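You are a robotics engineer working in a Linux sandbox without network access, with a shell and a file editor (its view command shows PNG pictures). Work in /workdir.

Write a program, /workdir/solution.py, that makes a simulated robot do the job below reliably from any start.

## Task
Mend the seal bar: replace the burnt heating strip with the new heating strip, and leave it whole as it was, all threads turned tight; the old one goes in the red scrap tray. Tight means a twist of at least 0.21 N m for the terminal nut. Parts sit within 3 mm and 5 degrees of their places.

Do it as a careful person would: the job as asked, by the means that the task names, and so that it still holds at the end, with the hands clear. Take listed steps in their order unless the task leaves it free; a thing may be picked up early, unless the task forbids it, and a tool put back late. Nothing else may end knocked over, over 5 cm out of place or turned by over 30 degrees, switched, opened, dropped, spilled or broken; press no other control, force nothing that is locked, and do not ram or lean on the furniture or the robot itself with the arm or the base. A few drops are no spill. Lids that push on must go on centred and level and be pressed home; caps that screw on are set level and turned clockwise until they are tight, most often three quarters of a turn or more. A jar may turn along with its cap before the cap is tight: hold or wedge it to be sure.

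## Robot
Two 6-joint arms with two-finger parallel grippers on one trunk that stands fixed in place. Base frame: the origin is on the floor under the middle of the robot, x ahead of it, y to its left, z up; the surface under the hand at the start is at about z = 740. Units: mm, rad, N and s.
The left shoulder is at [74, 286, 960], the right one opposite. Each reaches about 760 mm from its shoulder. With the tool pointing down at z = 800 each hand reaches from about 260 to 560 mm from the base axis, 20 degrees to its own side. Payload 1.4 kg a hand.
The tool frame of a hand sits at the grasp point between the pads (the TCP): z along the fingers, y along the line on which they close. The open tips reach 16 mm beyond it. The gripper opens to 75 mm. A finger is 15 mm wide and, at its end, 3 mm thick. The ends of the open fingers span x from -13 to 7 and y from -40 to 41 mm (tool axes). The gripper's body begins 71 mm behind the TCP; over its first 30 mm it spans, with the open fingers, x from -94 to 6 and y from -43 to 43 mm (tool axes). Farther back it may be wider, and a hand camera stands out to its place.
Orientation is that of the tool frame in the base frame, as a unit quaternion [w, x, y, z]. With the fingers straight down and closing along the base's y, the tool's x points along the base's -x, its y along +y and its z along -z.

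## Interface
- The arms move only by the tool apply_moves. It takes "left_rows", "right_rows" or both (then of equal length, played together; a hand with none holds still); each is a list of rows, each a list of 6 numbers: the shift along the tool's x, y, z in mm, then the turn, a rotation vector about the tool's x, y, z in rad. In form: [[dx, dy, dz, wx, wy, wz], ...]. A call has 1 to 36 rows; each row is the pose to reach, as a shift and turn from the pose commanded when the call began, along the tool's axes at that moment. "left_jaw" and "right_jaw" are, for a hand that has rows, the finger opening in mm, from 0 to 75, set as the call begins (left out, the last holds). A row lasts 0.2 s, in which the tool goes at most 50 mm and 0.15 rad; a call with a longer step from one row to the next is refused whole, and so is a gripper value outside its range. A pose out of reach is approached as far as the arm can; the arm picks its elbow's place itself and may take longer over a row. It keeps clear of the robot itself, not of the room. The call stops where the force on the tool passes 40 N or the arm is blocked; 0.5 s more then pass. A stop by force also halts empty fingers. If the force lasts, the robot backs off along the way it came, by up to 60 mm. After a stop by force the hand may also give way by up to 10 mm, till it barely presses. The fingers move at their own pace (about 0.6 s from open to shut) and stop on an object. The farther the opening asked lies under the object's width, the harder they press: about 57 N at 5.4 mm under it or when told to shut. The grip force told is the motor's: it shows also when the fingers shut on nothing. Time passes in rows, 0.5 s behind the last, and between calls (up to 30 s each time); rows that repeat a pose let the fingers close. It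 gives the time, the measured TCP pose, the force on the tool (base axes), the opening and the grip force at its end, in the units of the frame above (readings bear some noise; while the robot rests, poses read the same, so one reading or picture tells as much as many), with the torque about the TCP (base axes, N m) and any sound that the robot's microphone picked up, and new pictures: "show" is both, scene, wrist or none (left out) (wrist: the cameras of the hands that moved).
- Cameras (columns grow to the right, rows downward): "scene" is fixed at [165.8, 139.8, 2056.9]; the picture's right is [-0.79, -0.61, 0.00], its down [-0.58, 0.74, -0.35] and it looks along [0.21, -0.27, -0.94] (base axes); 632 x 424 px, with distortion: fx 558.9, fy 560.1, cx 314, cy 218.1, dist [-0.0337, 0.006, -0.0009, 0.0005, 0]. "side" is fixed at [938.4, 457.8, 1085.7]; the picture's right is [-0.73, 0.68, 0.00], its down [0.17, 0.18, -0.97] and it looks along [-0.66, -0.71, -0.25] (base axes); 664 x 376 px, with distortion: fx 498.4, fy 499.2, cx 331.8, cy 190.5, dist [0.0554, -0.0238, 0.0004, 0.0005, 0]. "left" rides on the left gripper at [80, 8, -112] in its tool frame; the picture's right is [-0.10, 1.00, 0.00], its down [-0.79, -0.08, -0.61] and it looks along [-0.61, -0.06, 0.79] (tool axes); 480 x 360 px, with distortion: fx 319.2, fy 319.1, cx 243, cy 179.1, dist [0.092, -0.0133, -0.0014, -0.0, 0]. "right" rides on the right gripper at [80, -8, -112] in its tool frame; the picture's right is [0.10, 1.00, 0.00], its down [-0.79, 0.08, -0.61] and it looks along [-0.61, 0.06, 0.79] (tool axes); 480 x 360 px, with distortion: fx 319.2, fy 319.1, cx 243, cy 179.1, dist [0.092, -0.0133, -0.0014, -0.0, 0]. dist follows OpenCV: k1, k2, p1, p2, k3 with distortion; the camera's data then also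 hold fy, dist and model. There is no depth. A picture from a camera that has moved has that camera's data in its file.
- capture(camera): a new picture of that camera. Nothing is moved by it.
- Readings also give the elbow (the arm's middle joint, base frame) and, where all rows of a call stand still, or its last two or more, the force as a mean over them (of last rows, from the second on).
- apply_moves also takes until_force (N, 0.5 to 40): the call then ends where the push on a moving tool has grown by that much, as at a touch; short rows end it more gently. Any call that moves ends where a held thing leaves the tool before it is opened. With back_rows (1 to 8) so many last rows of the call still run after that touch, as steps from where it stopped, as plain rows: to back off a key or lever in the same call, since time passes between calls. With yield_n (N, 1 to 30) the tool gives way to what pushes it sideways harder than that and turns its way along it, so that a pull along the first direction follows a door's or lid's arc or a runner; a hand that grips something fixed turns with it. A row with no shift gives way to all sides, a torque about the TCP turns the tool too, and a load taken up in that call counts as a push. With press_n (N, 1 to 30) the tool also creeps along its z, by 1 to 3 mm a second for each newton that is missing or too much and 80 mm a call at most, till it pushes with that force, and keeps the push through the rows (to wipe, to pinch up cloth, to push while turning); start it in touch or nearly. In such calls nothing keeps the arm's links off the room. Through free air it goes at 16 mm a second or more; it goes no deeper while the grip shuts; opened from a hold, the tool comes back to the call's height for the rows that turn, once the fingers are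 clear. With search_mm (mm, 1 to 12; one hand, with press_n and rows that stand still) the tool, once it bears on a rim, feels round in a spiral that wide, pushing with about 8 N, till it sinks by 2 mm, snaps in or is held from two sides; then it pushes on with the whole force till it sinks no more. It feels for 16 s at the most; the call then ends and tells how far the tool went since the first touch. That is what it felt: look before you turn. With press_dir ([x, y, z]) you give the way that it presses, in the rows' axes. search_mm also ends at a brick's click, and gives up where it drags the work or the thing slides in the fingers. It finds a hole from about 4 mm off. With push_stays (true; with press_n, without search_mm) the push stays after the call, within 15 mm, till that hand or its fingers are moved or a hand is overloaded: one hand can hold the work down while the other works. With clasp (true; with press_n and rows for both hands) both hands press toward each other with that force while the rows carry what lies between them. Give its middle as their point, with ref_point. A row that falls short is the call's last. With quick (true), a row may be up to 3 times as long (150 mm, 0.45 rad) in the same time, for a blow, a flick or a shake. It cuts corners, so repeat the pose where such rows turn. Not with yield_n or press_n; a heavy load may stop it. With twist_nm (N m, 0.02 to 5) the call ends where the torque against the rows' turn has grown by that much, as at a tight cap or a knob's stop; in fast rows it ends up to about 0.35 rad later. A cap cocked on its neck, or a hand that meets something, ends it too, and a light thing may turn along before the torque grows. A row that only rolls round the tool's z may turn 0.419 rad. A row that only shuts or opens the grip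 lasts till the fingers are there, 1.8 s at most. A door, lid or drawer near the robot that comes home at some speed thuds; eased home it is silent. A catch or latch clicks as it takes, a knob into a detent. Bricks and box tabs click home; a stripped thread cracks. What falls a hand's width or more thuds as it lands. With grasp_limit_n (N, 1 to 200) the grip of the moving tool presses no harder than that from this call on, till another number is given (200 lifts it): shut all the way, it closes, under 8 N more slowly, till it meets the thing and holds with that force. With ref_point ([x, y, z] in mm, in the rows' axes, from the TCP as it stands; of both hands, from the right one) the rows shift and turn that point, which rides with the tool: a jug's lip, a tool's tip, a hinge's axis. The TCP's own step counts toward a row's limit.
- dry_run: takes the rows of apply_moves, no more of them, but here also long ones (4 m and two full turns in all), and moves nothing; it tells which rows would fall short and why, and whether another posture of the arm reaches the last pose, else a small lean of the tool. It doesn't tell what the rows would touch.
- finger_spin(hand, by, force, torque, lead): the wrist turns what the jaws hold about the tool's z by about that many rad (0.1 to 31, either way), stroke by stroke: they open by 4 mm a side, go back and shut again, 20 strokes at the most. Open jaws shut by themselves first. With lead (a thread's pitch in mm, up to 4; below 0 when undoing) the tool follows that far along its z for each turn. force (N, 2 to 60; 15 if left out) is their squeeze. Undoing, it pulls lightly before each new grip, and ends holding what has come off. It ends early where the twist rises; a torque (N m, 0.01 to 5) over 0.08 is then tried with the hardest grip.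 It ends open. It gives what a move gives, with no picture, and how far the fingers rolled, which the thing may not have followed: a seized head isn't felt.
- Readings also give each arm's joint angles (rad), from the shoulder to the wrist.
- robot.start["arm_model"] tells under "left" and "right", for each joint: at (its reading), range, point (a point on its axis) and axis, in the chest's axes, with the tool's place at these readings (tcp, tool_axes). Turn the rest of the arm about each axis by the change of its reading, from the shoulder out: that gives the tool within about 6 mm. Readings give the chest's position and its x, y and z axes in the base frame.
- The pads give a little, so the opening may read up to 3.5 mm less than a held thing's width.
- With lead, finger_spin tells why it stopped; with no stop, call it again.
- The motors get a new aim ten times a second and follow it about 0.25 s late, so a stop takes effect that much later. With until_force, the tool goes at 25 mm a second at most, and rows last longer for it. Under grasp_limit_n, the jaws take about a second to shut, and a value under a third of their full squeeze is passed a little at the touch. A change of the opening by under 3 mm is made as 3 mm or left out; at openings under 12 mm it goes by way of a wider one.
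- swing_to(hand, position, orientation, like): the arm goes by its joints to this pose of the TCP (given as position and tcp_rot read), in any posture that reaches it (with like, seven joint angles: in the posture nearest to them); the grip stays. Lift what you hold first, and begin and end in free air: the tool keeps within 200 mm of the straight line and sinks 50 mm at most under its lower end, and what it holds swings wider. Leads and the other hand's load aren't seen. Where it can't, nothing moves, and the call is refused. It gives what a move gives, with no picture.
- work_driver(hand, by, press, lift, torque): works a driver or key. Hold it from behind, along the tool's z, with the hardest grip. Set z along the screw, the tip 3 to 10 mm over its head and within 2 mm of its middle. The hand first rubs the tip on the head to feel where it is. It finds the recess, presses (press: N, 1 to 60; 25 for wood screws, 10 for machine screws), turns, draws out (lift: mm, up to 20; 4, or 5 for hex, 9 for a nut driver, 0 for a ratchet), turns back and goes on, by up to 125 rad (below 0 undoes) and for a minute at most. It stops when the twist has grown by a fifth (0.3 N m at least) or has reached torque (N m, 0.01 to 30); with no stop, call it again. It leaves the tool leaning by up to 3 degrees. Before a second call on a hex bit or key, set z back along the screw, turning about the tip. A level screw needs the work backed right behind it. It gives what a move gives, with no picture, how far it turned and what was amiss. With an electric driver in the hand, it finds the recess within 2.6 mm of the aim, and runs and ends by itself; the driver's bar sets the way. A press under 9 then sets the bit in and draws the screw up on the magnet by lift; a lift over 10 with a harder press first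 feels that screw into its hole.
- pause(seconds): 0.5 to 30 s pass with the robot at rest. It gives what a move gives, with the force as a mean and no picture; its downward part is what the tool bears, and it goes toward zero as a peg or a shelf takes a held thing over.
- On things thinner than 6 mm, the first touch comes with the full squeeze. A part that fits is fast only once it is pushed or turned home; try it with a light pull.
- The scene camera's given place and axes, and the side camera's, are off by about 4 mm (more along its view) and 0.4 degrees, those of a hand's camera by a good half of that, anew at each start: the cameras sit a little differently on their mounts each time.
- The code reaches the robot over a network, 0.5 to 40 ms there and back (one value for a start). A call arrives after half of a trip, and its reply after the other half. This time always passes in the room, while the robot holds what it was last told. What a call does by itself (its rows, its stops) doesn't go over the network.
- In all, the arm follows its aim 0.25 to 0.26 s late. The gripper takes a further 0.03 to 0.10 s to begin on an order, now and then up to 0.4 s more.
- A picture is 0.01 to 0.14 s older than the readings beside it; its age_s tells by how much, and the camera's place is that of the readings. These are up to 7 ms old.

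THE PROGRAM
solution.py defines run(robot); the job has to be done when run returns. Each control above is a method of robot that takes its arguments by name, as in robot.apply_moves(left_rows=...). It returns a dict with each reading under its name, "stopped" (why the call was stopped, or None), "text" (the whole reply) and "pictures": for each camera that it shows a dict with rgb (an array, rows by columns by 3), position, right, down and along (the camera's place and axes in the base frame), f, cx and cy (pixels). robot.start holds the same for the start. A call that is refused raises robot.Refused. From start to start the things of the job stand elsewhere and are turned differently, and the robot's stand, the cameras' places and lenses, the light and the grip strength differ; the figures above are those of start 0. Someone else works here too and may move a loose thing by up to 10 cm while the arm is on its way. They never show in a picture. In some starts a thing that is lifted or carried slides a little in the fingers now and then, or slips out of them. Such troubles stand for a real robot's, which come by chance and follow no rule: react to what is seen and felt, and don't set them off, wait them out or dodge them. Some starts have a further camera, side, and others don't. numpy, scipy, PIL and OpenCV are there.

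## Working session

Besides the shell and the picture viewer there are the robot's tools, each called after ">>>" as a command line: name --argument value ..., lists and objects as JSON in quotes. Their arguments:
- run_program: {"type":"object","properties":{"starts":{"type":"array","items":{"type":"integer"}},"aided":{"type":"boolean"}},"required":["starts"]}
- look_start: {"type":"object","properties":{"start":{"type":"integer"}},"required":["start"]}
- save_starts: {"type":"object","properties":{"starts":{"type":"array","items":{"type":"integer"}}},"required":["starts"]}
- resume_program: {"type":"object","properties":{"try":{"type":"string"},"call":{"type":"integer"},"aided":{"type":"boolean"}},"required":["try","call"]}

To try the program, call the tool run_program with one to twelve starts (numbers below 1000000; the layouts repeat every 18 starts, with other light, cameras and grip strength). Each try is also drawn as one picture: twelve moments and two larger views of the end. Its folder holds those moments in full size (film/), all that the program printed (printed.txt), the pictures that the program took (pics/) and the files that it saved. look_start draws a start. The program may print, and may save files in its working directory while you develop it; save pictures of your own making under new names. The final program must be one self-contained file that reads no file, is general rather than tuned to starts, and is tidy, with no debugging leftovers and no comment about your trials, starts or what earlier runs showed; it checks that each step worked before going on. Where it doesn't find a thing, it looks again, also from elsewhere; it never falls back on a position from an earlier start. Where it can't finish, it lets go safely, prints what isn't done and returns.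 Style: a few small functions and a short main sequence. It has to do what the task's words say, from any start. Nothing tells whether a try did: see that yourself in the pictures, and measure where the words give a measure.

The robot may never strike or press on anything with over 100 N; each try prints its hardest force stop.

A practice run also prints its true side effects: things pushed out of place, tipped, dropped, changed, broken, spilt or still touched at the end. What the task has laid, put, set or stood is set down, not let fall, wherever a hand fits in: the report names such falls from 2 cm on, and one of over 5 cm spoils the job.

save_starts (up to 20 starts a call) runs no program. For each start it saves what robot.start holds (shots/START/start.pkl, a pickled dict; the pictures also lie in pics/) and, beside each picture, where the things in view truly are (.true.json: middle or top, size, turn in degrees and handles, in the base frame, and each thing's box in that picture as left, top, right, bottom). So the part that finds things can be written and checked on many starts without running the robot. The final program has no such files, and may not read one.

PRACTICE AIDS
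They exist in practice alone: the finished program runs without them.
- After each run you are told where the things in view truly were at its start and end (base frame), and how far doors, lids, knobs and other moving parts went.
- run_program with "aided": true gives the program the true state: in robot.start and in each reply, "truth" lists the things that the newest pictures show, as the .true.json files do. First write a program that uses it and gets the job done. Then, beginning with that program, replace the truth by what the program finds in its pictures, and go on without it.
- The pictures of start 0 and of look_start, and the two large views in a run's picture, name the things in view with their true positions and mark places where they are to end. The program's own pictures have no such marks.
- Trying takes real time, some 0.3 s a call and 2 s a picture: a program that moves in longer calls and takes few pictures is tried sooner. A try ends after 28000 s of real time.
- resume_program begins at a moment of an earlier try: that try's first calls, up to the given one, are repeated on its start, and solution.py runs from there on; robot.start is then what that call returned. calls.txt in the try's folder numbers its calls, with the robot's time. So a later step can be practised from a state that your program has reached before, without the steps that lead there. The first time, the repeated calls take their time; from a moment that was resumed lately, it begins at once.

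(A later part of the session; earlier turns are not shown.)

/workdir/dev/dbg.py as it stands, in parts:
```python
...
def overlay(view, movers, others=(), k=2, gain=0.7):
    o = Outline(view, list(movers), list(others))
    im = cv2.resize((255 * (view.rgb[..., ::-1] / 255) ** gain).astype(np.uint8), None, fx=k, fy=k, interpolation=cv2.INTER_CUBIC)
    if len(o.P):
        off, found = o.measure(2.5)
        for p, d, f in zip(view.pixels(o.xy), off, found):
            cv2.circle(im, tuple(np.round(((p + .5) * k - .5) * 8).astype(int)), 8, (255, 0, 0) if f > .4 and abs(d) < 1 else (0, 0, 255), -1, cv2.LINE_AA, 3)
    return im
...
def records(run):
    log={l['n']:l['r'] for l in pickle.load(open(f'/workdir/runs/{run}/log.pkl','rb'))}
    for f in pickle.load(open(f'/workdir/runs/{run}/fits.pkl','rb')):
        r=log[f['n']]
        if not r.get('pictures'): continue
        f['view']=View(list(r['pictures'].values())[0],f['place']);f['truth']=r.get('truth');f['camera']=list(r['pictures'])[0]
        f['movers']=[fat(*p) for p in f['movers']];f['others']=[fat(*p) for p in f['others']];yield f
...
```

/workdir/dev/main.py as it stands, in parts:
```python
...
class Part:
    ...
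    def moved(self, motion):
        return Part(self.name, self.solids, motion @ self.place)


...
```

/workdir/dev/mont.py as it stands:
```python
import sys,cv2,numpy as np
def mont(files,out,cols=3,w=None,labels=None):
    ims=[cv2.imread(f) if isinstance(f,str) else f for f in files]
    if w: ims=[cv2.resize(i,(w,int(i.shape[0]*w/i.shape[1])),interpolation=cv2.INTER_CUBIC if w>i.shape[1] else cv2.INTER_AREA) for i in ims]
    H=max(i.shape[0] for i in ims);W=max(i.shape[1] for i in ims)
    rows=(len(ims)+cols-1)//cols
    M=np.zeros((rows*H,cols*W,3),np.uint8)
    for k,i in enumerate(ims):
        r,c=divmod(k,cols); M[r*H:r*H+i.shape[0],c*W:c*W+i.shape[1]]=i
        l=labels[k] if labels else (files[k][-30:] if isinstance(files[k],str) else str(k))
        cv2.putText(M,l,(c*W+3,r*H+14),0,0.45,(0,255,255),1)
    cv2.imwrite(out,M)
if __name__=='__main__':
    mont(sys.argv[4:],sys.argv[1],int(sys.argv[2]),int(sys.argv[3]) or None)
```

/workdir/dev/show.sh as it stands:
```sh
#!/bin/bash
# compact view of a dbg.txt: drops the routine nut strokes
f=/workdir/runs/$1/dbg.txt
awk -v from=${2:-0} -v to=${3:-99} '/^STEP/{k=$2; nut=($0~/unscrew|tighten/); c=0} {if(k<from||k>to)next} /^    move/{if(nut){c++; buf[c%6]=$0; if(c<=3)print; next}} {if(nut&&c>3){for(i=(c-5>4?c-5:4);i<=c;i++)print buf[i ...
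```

>>> resume_program --try "020_start4" --call 194 --aided true

```text
start 4: the program ran to its end; ended at 593 s after 72 calls; force stops 0; side effects: sb clamp is still touched; picture: runs/021_start4/film.png
truly, at the start (base frame, mm): new heating strip middle [443.0, -176.0, 756.0], turned -134.0 degrees; non-stick cover middle [368.0, -135.0, 775.0], turned -135.0 degrees; end clamp middle [475.0, -29.0, 787.0], turned -135.0 degrees; end clamp middle [262.0, -242.0, 787.0], turned 45.0 degrees; terminal nut middle [480.0, -23.0, 802.0], turned -135.0 degrees; terminal nut middle [257.0, -247.0, 802.0], turned -135.0 degrees; scrap top [215.0, -108.0, 744.0], turned -142.0 degrees; seal bar middle [368.0, -135.0, 775.0], turned -135.0 degrees; red scrap tray middle [215.0, -108.0, 752.0], turned -142.0 degrees; strip rest middle [461.0, -194.0, 747.0], turned -134.0 degrees; leaflet middle [606.0, -345.0, 873.0], turned -132.0 degrees; figure seven type block middle [104.0, -525.0, 761.0], turned -135.0 degrees; type tray middle [16.0, -473.0, 746.0], turned -135.0 degrees; figure two type block middle [22.0, -514.0, 761.0], turned -135.0 degrees; figure four type block middle [68.0, -561.0, 761.0], turned -135.0 degrees
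truly, at the end (base frame, mm): new heating strip middle [370.0, -135.0, 778.0], turned -135.0 degrees; non-stick cover middle [372.0, -134.0, 775.0], turned -135.0 degrees; end clamp middle [476.0, -29.0, 790.0], turned -135.0 degrees; end clamp middle [261.0, -243.0, 812.0], turned 45.0 degrees; terminal nut middle [438.0, 43.0, 748.0], turned -165.0 degrees; terminal nut middle [287.0, -342.0, 748.0], turned 179.0 degrees; burnt heating strip middle [217.0, -108.0, 746.0], turned -142.0 degrees; scrap top [215.0, -108.0, 744.0], turned -142.0 degrees; red scrap tray middle [215.0, -108.0, 752.0], turned -142.0 degrees; seal bar middle [369.0, -135.0, 775.0], turned -135.0 degrees; strip rest middle [461.0, -194.0, 747.0], turned -134.0 degrees; type tray middle [16.0, -473.0, 746.0], turned -135.0 degrees; leaflet middle [606.0, -345.0, 873.0], turned -132.0 degrees
FAILED Mishap('the end clamp does not go on')
```

```bash
cd /workdir; dev/show.sh 021_start4 9 | grep -v truth | grep -v "^  File" | head -62;  python dev/mont.py view/a.png 4 480 $(ls runs/021_start4/ov_* | tail -n +4 | head -24)
```

```text
STEP 9 fit the new strip n=194 t=491
  plan 0.0s right lean 0 grip [-135.2    0.    10.7] to [ 380.7 -132.7  776. ] 45
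  look 197  | jig 0.46 arm(0.3 0.8 0.7|0.1 -0.2 -0.2) | seal bar 0.35 0.2 -0.3 0.0 -0.1° | new strip 0.88 0.5 -0.3 0.0 -0.0°
  look 199  | jig 0.44 arm(0.3 -0.4 0.1|-0.2 -0.1 0.0) | seal bar 0.25 | new strip 0.88 0.3 -0.1 0.0 -0.1°
    move 200 r (0.0 -0.1 -0.8|0.0 0.4 -0.1) F [-2.8 -1.3  1.2] M 0.01 jaw 30.1
    move 201 r  F [-0.7 -0.2  1.1] M 0.06 jaw 13.0
    move 202 r (-1.4 -0.8 -1.0|-0.3 0.3 0.1) F [ 0.1  0.9 -1.4] M 0.02 jaw 13.0
  look 203  | jig 0.48 arm(-0.1 -0.1 0.2|-0.1 -0.0 -0.1) | seal bar 0.35 0.1 -0.2 0.0 -0.0° | load 0.50 0.57 (-0.1 0.1 0.1|0.0 -0.1 0.0)
  look 205  | jig 0.50 arm(-0.2 -0.8 -0.1|-0.2 0.0 -0.1) | seal bar 0.56 -1.1 0.8 0.0 -0.2° | load 0.74 0.74 (-0.2 0.2 0.1|-0.0 -0.0 0.1) at [-159.    -2.3   95.4] far [156.8  -0.4 106. ]
    move 206 r (-0.8 0.1 0.1|-0.0 0.2 -0.2) F [ 0.2 -1.2  0.6] M 0.03 jaw 13.0
  look 207  | jig 0.78 arm(0.3 0.2 -0.0|0.1 -0.0 0.1) | seal bar 0.68 -0.2 0.1 0.0 0.0° | load 0.73 0.73 (-0.0 0.2 0.0|0.0 -0.0 0.1) at [-158.3    0.5   57.2] far [157.4  -0.1  70.8]
    move 208 r (0.9 0.3 1.2|0.1 -0.0 0.1) F [-1.9 -0.4  3. ] M 0.02 jaw 13.0
  look 211  | jig 0.74 arm(0.3 0.4 -0.1|0.1 -0.1 -0.1) | seal bar 0.57 0.0 0.1 0.0 0.0° | new strip 0.74 0.5 -0.1 0.0 -0.0°
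STEP 10 put the cover back n=211 t=0
  plan 0.0s right lean 0 grip [-121.2    0.    18.7] to [ 379.7 -132.2  767. ] 45
  look 214  | jig 0.80 arm(0.1 -0.6 -0.3|-0.2 -0.0 -0.1) | seal bar 0.73 -0.0 0.1 0.0 0.0° | cover 0.54 -0.3 0.1 0.0 -0.0°
  look 216  | jig 0.69 arm(-0.2 0.2 0.0|0.1 0.0 -0.0) | seal bar 0.67 -0.1 0.1 0.0 0.1° | cover 0.57 0.5 0.7 0.0 0.0°
    move 217 r (0.3 0.4 0.5|0.0 0.2 0.0) F [-0.1  0.5  1.2] M 0.03 jaw 37.9
    move 218 r  F [ 0.  -0.9  0.8] M 0.02 jaw 21.0
    move 219 r (-1.1 0.1 -0.7|0.0 0.4 0.1) F [-0.7  0.2 -2.7] M -0.01 jaw 21.0
  look 220  | jig 0.79 arm(-0.4 0.2 -0.4|0.0 0.1 -0.0) | seal bar 0.72 -0.0 0.0 0.0 0.0° | load 0.66 0.67 (-0.6 0.1 -0.1|-0.0 0.0 0.1)
  look 222  | jig 0.78 arm(-0.4 -0.2 -0.2|-0.0 0.1 0.0) | seal bar 0.61 -0.1 0.1 0.0 0.0° | load 0.66 0.67 (-0.7 0.0 -0.1|-0.0 0.0 0.3) at [-145.5    0.5   94.6] far [142.3   1.8 105.2]
  look 224  | jig 0.76 arm(0.2 -0.1 -0.0|-0.0 -0.0 -0.0) | seal bar 0.57 0.0 -0.0 0.0 0.0° | load 0.70 0.71 (-0.6 0.1 -0.1|-0.0 0.0 0.1) at [-146.2    1.1   57.1] far [141.6   1.1  67.1]
    move 225 r (-1.8 0.1 -0.7|0.1 0.3 0.1) F [-0.3  0.2  0.8] M -0.01 jaw 21.0
  look 226  | jig 0.68 arm(0.3 -0.4 -0.1|-0.1 -0.0 -0.0) | seal bar 0.59 0.2 -0.0 -0.0 -0.0° | load 0.63 0.71 (-0.4 0.1 -0.0|-0.0 -0.0 0.2) at [-145.6    0.9   31.2] far [142.1   1.5  43.4]
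    move 227 r (2.9 1.4 1.4|0.4 -0.7 0.1) F [-2.3 -1.4  1.7] M -0.02 jaw 20.8
  look 230  | jig 0.77 arm(0.3 0.3 0.0|0.1 -0.1 -0.1) | seal bar 0.60 -0.0 -0.0 0.0 0.0° | cover 0.83 3.2 1.7 0.0 0.1°
STEP 11 put a clamp back n=230 t=0
  plan 0.0s right lean 22 grip [ 6.4 -0.  18.1] to [490.7 -19.6 780. ] -135
  look 233  | jig 0.61 arm(-0.7 0.6 -0.2|0.1 0.1 0.1) | seal bar 0.49 0.1 -0.1 0.0 0.0° | end clamp 0.62 0.3 -0.7 0.0 -0.1°
  look 235  | jig 0.51 arm(0.8 -1.2 -0.1|-0.2 -0.1 -0.2) | end clamp 0.71 0.3 -0.8 0.0 0.2°
    move 236 r (-0.2 -0.9 0.5|0.1 -0.0 0.0) F [ 0.6 -0.8  3. ] M -0.02 jaw 41.9
    move 237 r  F [-0.7 -1.3  1.8] M -0.02 jaw 25.3
    move 238 r (0.6 -0.2 -0.5|-0.1 -0.1 0.1) F [ 1.1  1.1 -1.1] M -0.05 jaw 25.3
  look 239  | jig 0.66 arm(-0.1 -0.3 -0.2|-0.0 0.0 -0.0) | seal bar 0.80 -0.3 -0.0 0.0 0.0° | load 0.94 0.94 (-0.8 0.2 0.3|0.0 0.2 0.1)
  look 241  | jig 0.62 arm(1.3 -1.5 0.2|-0.3 -0.2 -0.2) | seal bar 0.33 0.2 0.1 0.0 -0.0° | load 0.89 0.89 (-0.7 0.2 0.2|0.0 0.2 0.1) at [157.3  -3.5  94.3]
    move 242 r (1.1 1.7 7.2|0.1 -0.1 -0.1) F [ 1.1 -0.7  6.1] M 0.01 jaw 25.3
  look 243  | jig 0.70 arm(-0.6 1.1 0.1|0.2 0.1 0.2) | seal bar 0.48 -0.0 -0.2 0.0 -0.0° | load 0.81 0.82 (-0.7 0.2 0.2|-0.0 0.2 0.2) at [160.6   1.9  64.4]
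    move 244 r (-1.0 1.0 -1.6|0.0 0.2 -0.0) F [-3.7 -2.4  0.2] M 0.02 jaw 25.3
  look 245  | jig 0.74 arm(0.3 -0.5 -0.2|-0.1 -0.0 -0.0) | load 0.82 0.83 (-0.6 0.2 0.2|0.0 0.2 0.1) at [157.7   0.9  55.1]
    move 246 r (0.8 0.6 4.5|0.2 -0.1 0.0) F [-0.9 -0.2  4.2] M -0.04 jaw 25.3
  look 249  | jig 0.69 arm(-0.1 -0.2 -0.4|-0.1 0.1 0.0) | seal bar 0.37 0.2 0.1 0.0 -0.0° | end clamp 0.55 -0.1 -0.6 0.0 0.1°
STEP 12 put a clamp back n=249 t=0
  plan 0.0s right lean 0 grip [ 0.8  0.  18.7] to [ 268.7 -244.5  780. ] 45
  look 252  | end clamp 0.75 -0.4 0.3 0.0 0.1°
  look 254  | end clamp 0.75 0.4 0.0 0.0 0.2°
    move 255 r (-0.2 1.1 -0.6|0.1 0.2 0.2) F [-0.9 -0.8  1.3] M 0.01 jaw 42.4
    move 256 r  F [ 0.  -0.7  1.8] M 0.03 jaw 25.3
    move 257 r (0.8 -0.2 0.6|0.1 0.1 -0.0) F [ 1.5 -0.3 -1.7] M 0.04 jaw 25.3
  look 258  | load 0.92 0.92 (0.0 0.3 0.3|0.0 -0.0 0.1)
  look 260  | jig 0.84 arm(0.1 -0.0 -0.0|-0.0 -0.0 -0.2) | seal bar 0.68 -0.2 0.1 0.0 0.0° | load 0.78 0.79 (-0.0 0.2 0.3|0.0 0.1 0.3) at [-157.4    1.4   94.9]
    move 261 r (-0.7 0.0 6.7|0.1 0.0 0.0) F [-1.   0.2  9.6] M -0.01 jaw 25.3
  look 262  | jig 0.85 arm(-0.1 0.6 -0.1|0.2 0.1 0.1) | seal bar 0.82 -0.0 0.0 0.0 -0.0° | load 0.75 0.77 (-0.1 0.2 0.3|0.0 0.1 0.2) at [-158.1    1.    63.6]
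    move 263 r (-0.3 0.2 6.8|-0.1 0.5 -0.3) F [1.4 0.7 8. ] M 0.02 jaw 25.3
  look 264  | jig 0.81 arm(-0.1 0.1 -0.1|0.0 0.0 -0.0) | seal bar 0.73 0.1 -0.0 0.0 0.0° | load 0.75 0.76 (-0.1 0.2 0.3|0.0 0.1 0.3) at [-158.3    0.8   63.7]
    move 265 r (-0.6 0.6 6.8|0.1 0.3 -0.3) F [1.2 0.3 7. ] M 0.02 jaw 25.3
  look 266  | jig 0.79 arm(0.1 -0.2 0.0|-0.1 -0.0 -0.0) | seal bar 0.74 -0.1 0.1 0.0 0.0° | load 0.73 0.74 (-0.1 0.2 0.3|0.0 0.1 0.2) at [-158.1    0.7   63.8]
Traceback (most recent call last):
```

View /workdir/view/a.png

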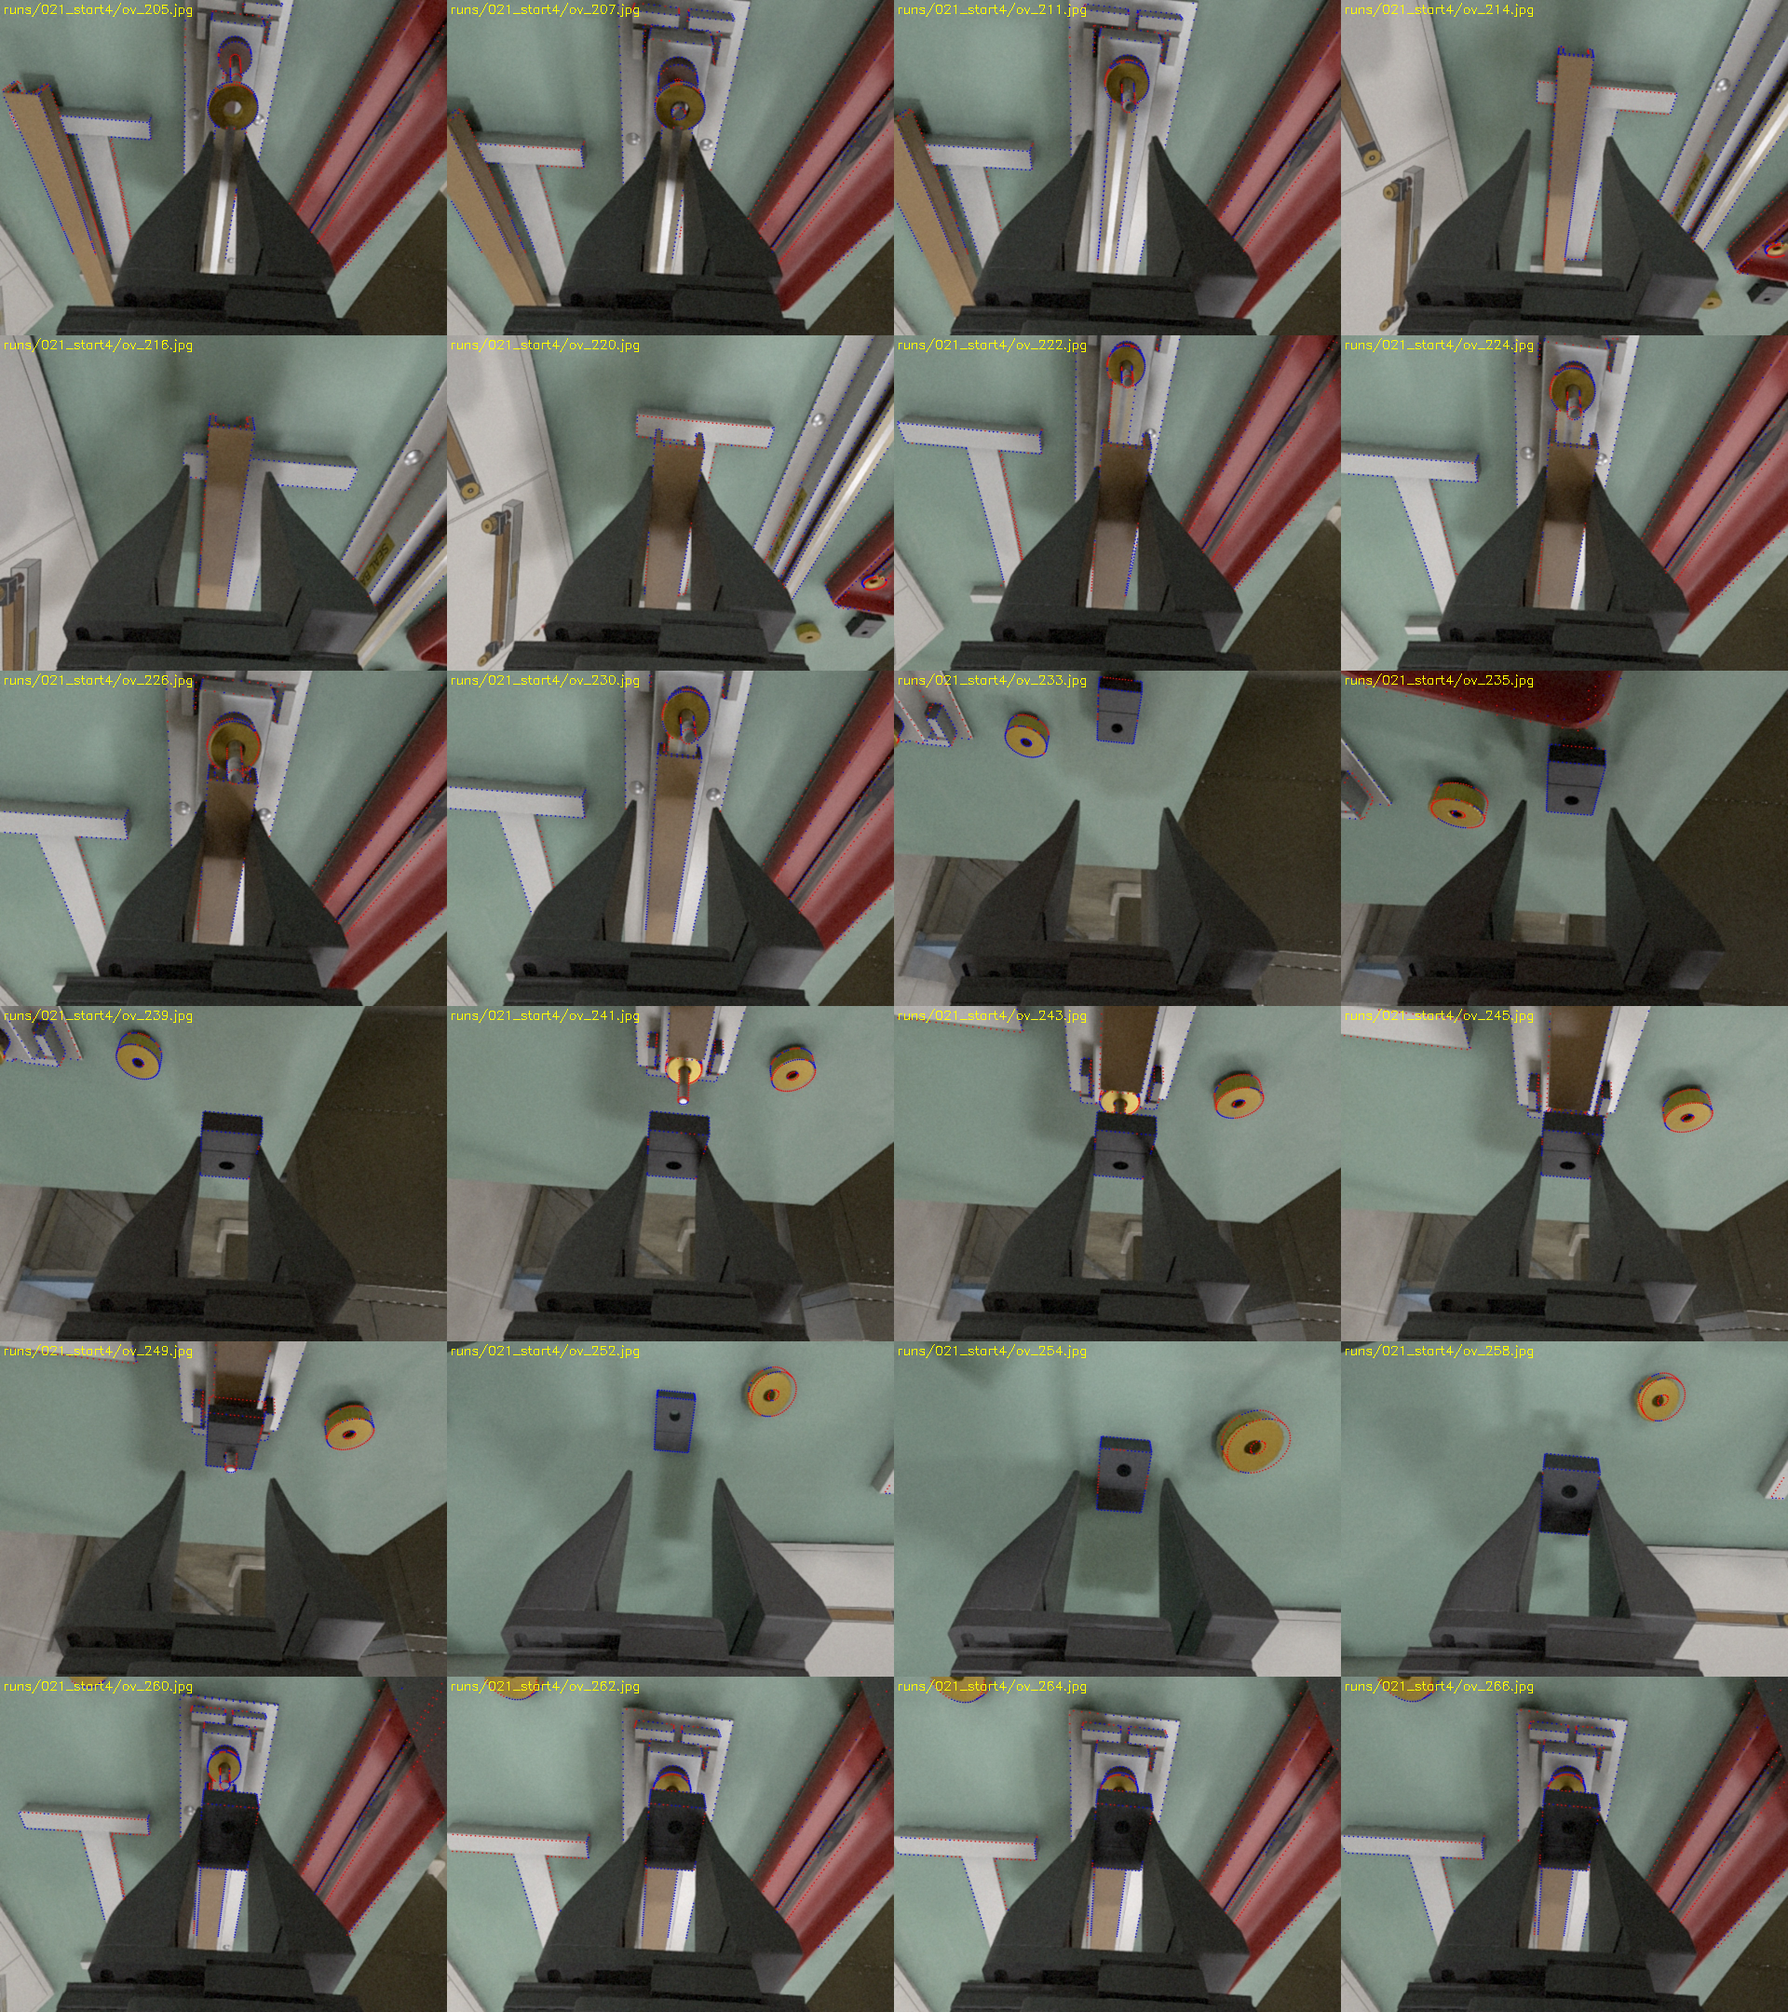

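```bash
cd /workdir/dev && cat > t21.py <<'E'
from dbg import *
out=[]
for run,n,(x0,y0) in ('021_start4',205,(170,0)),('021_start4',197,(320,0)),('021_start4',199,(320,0)),('021_start4',260,(170,0)):
    f=[f for f in records(run) if f['n']==n and f['movers'][0].name=='jig'][0]
    m=f['result'][0];v=f['view'];k=6;s=np.s_[y0*k:(y0+150)*k,x0*k:(x0+160)*k]
    out.append(overlay(v,[p.moved(m) for p in f['movers']],f['others'],k=k)[s])
cv2.imwrite('/workdir/view/a.png',np.vstack([np.hstack(out[:2]),np.hstack(out[2:])]))
E
python t21.py
```

```text
(no output)
```

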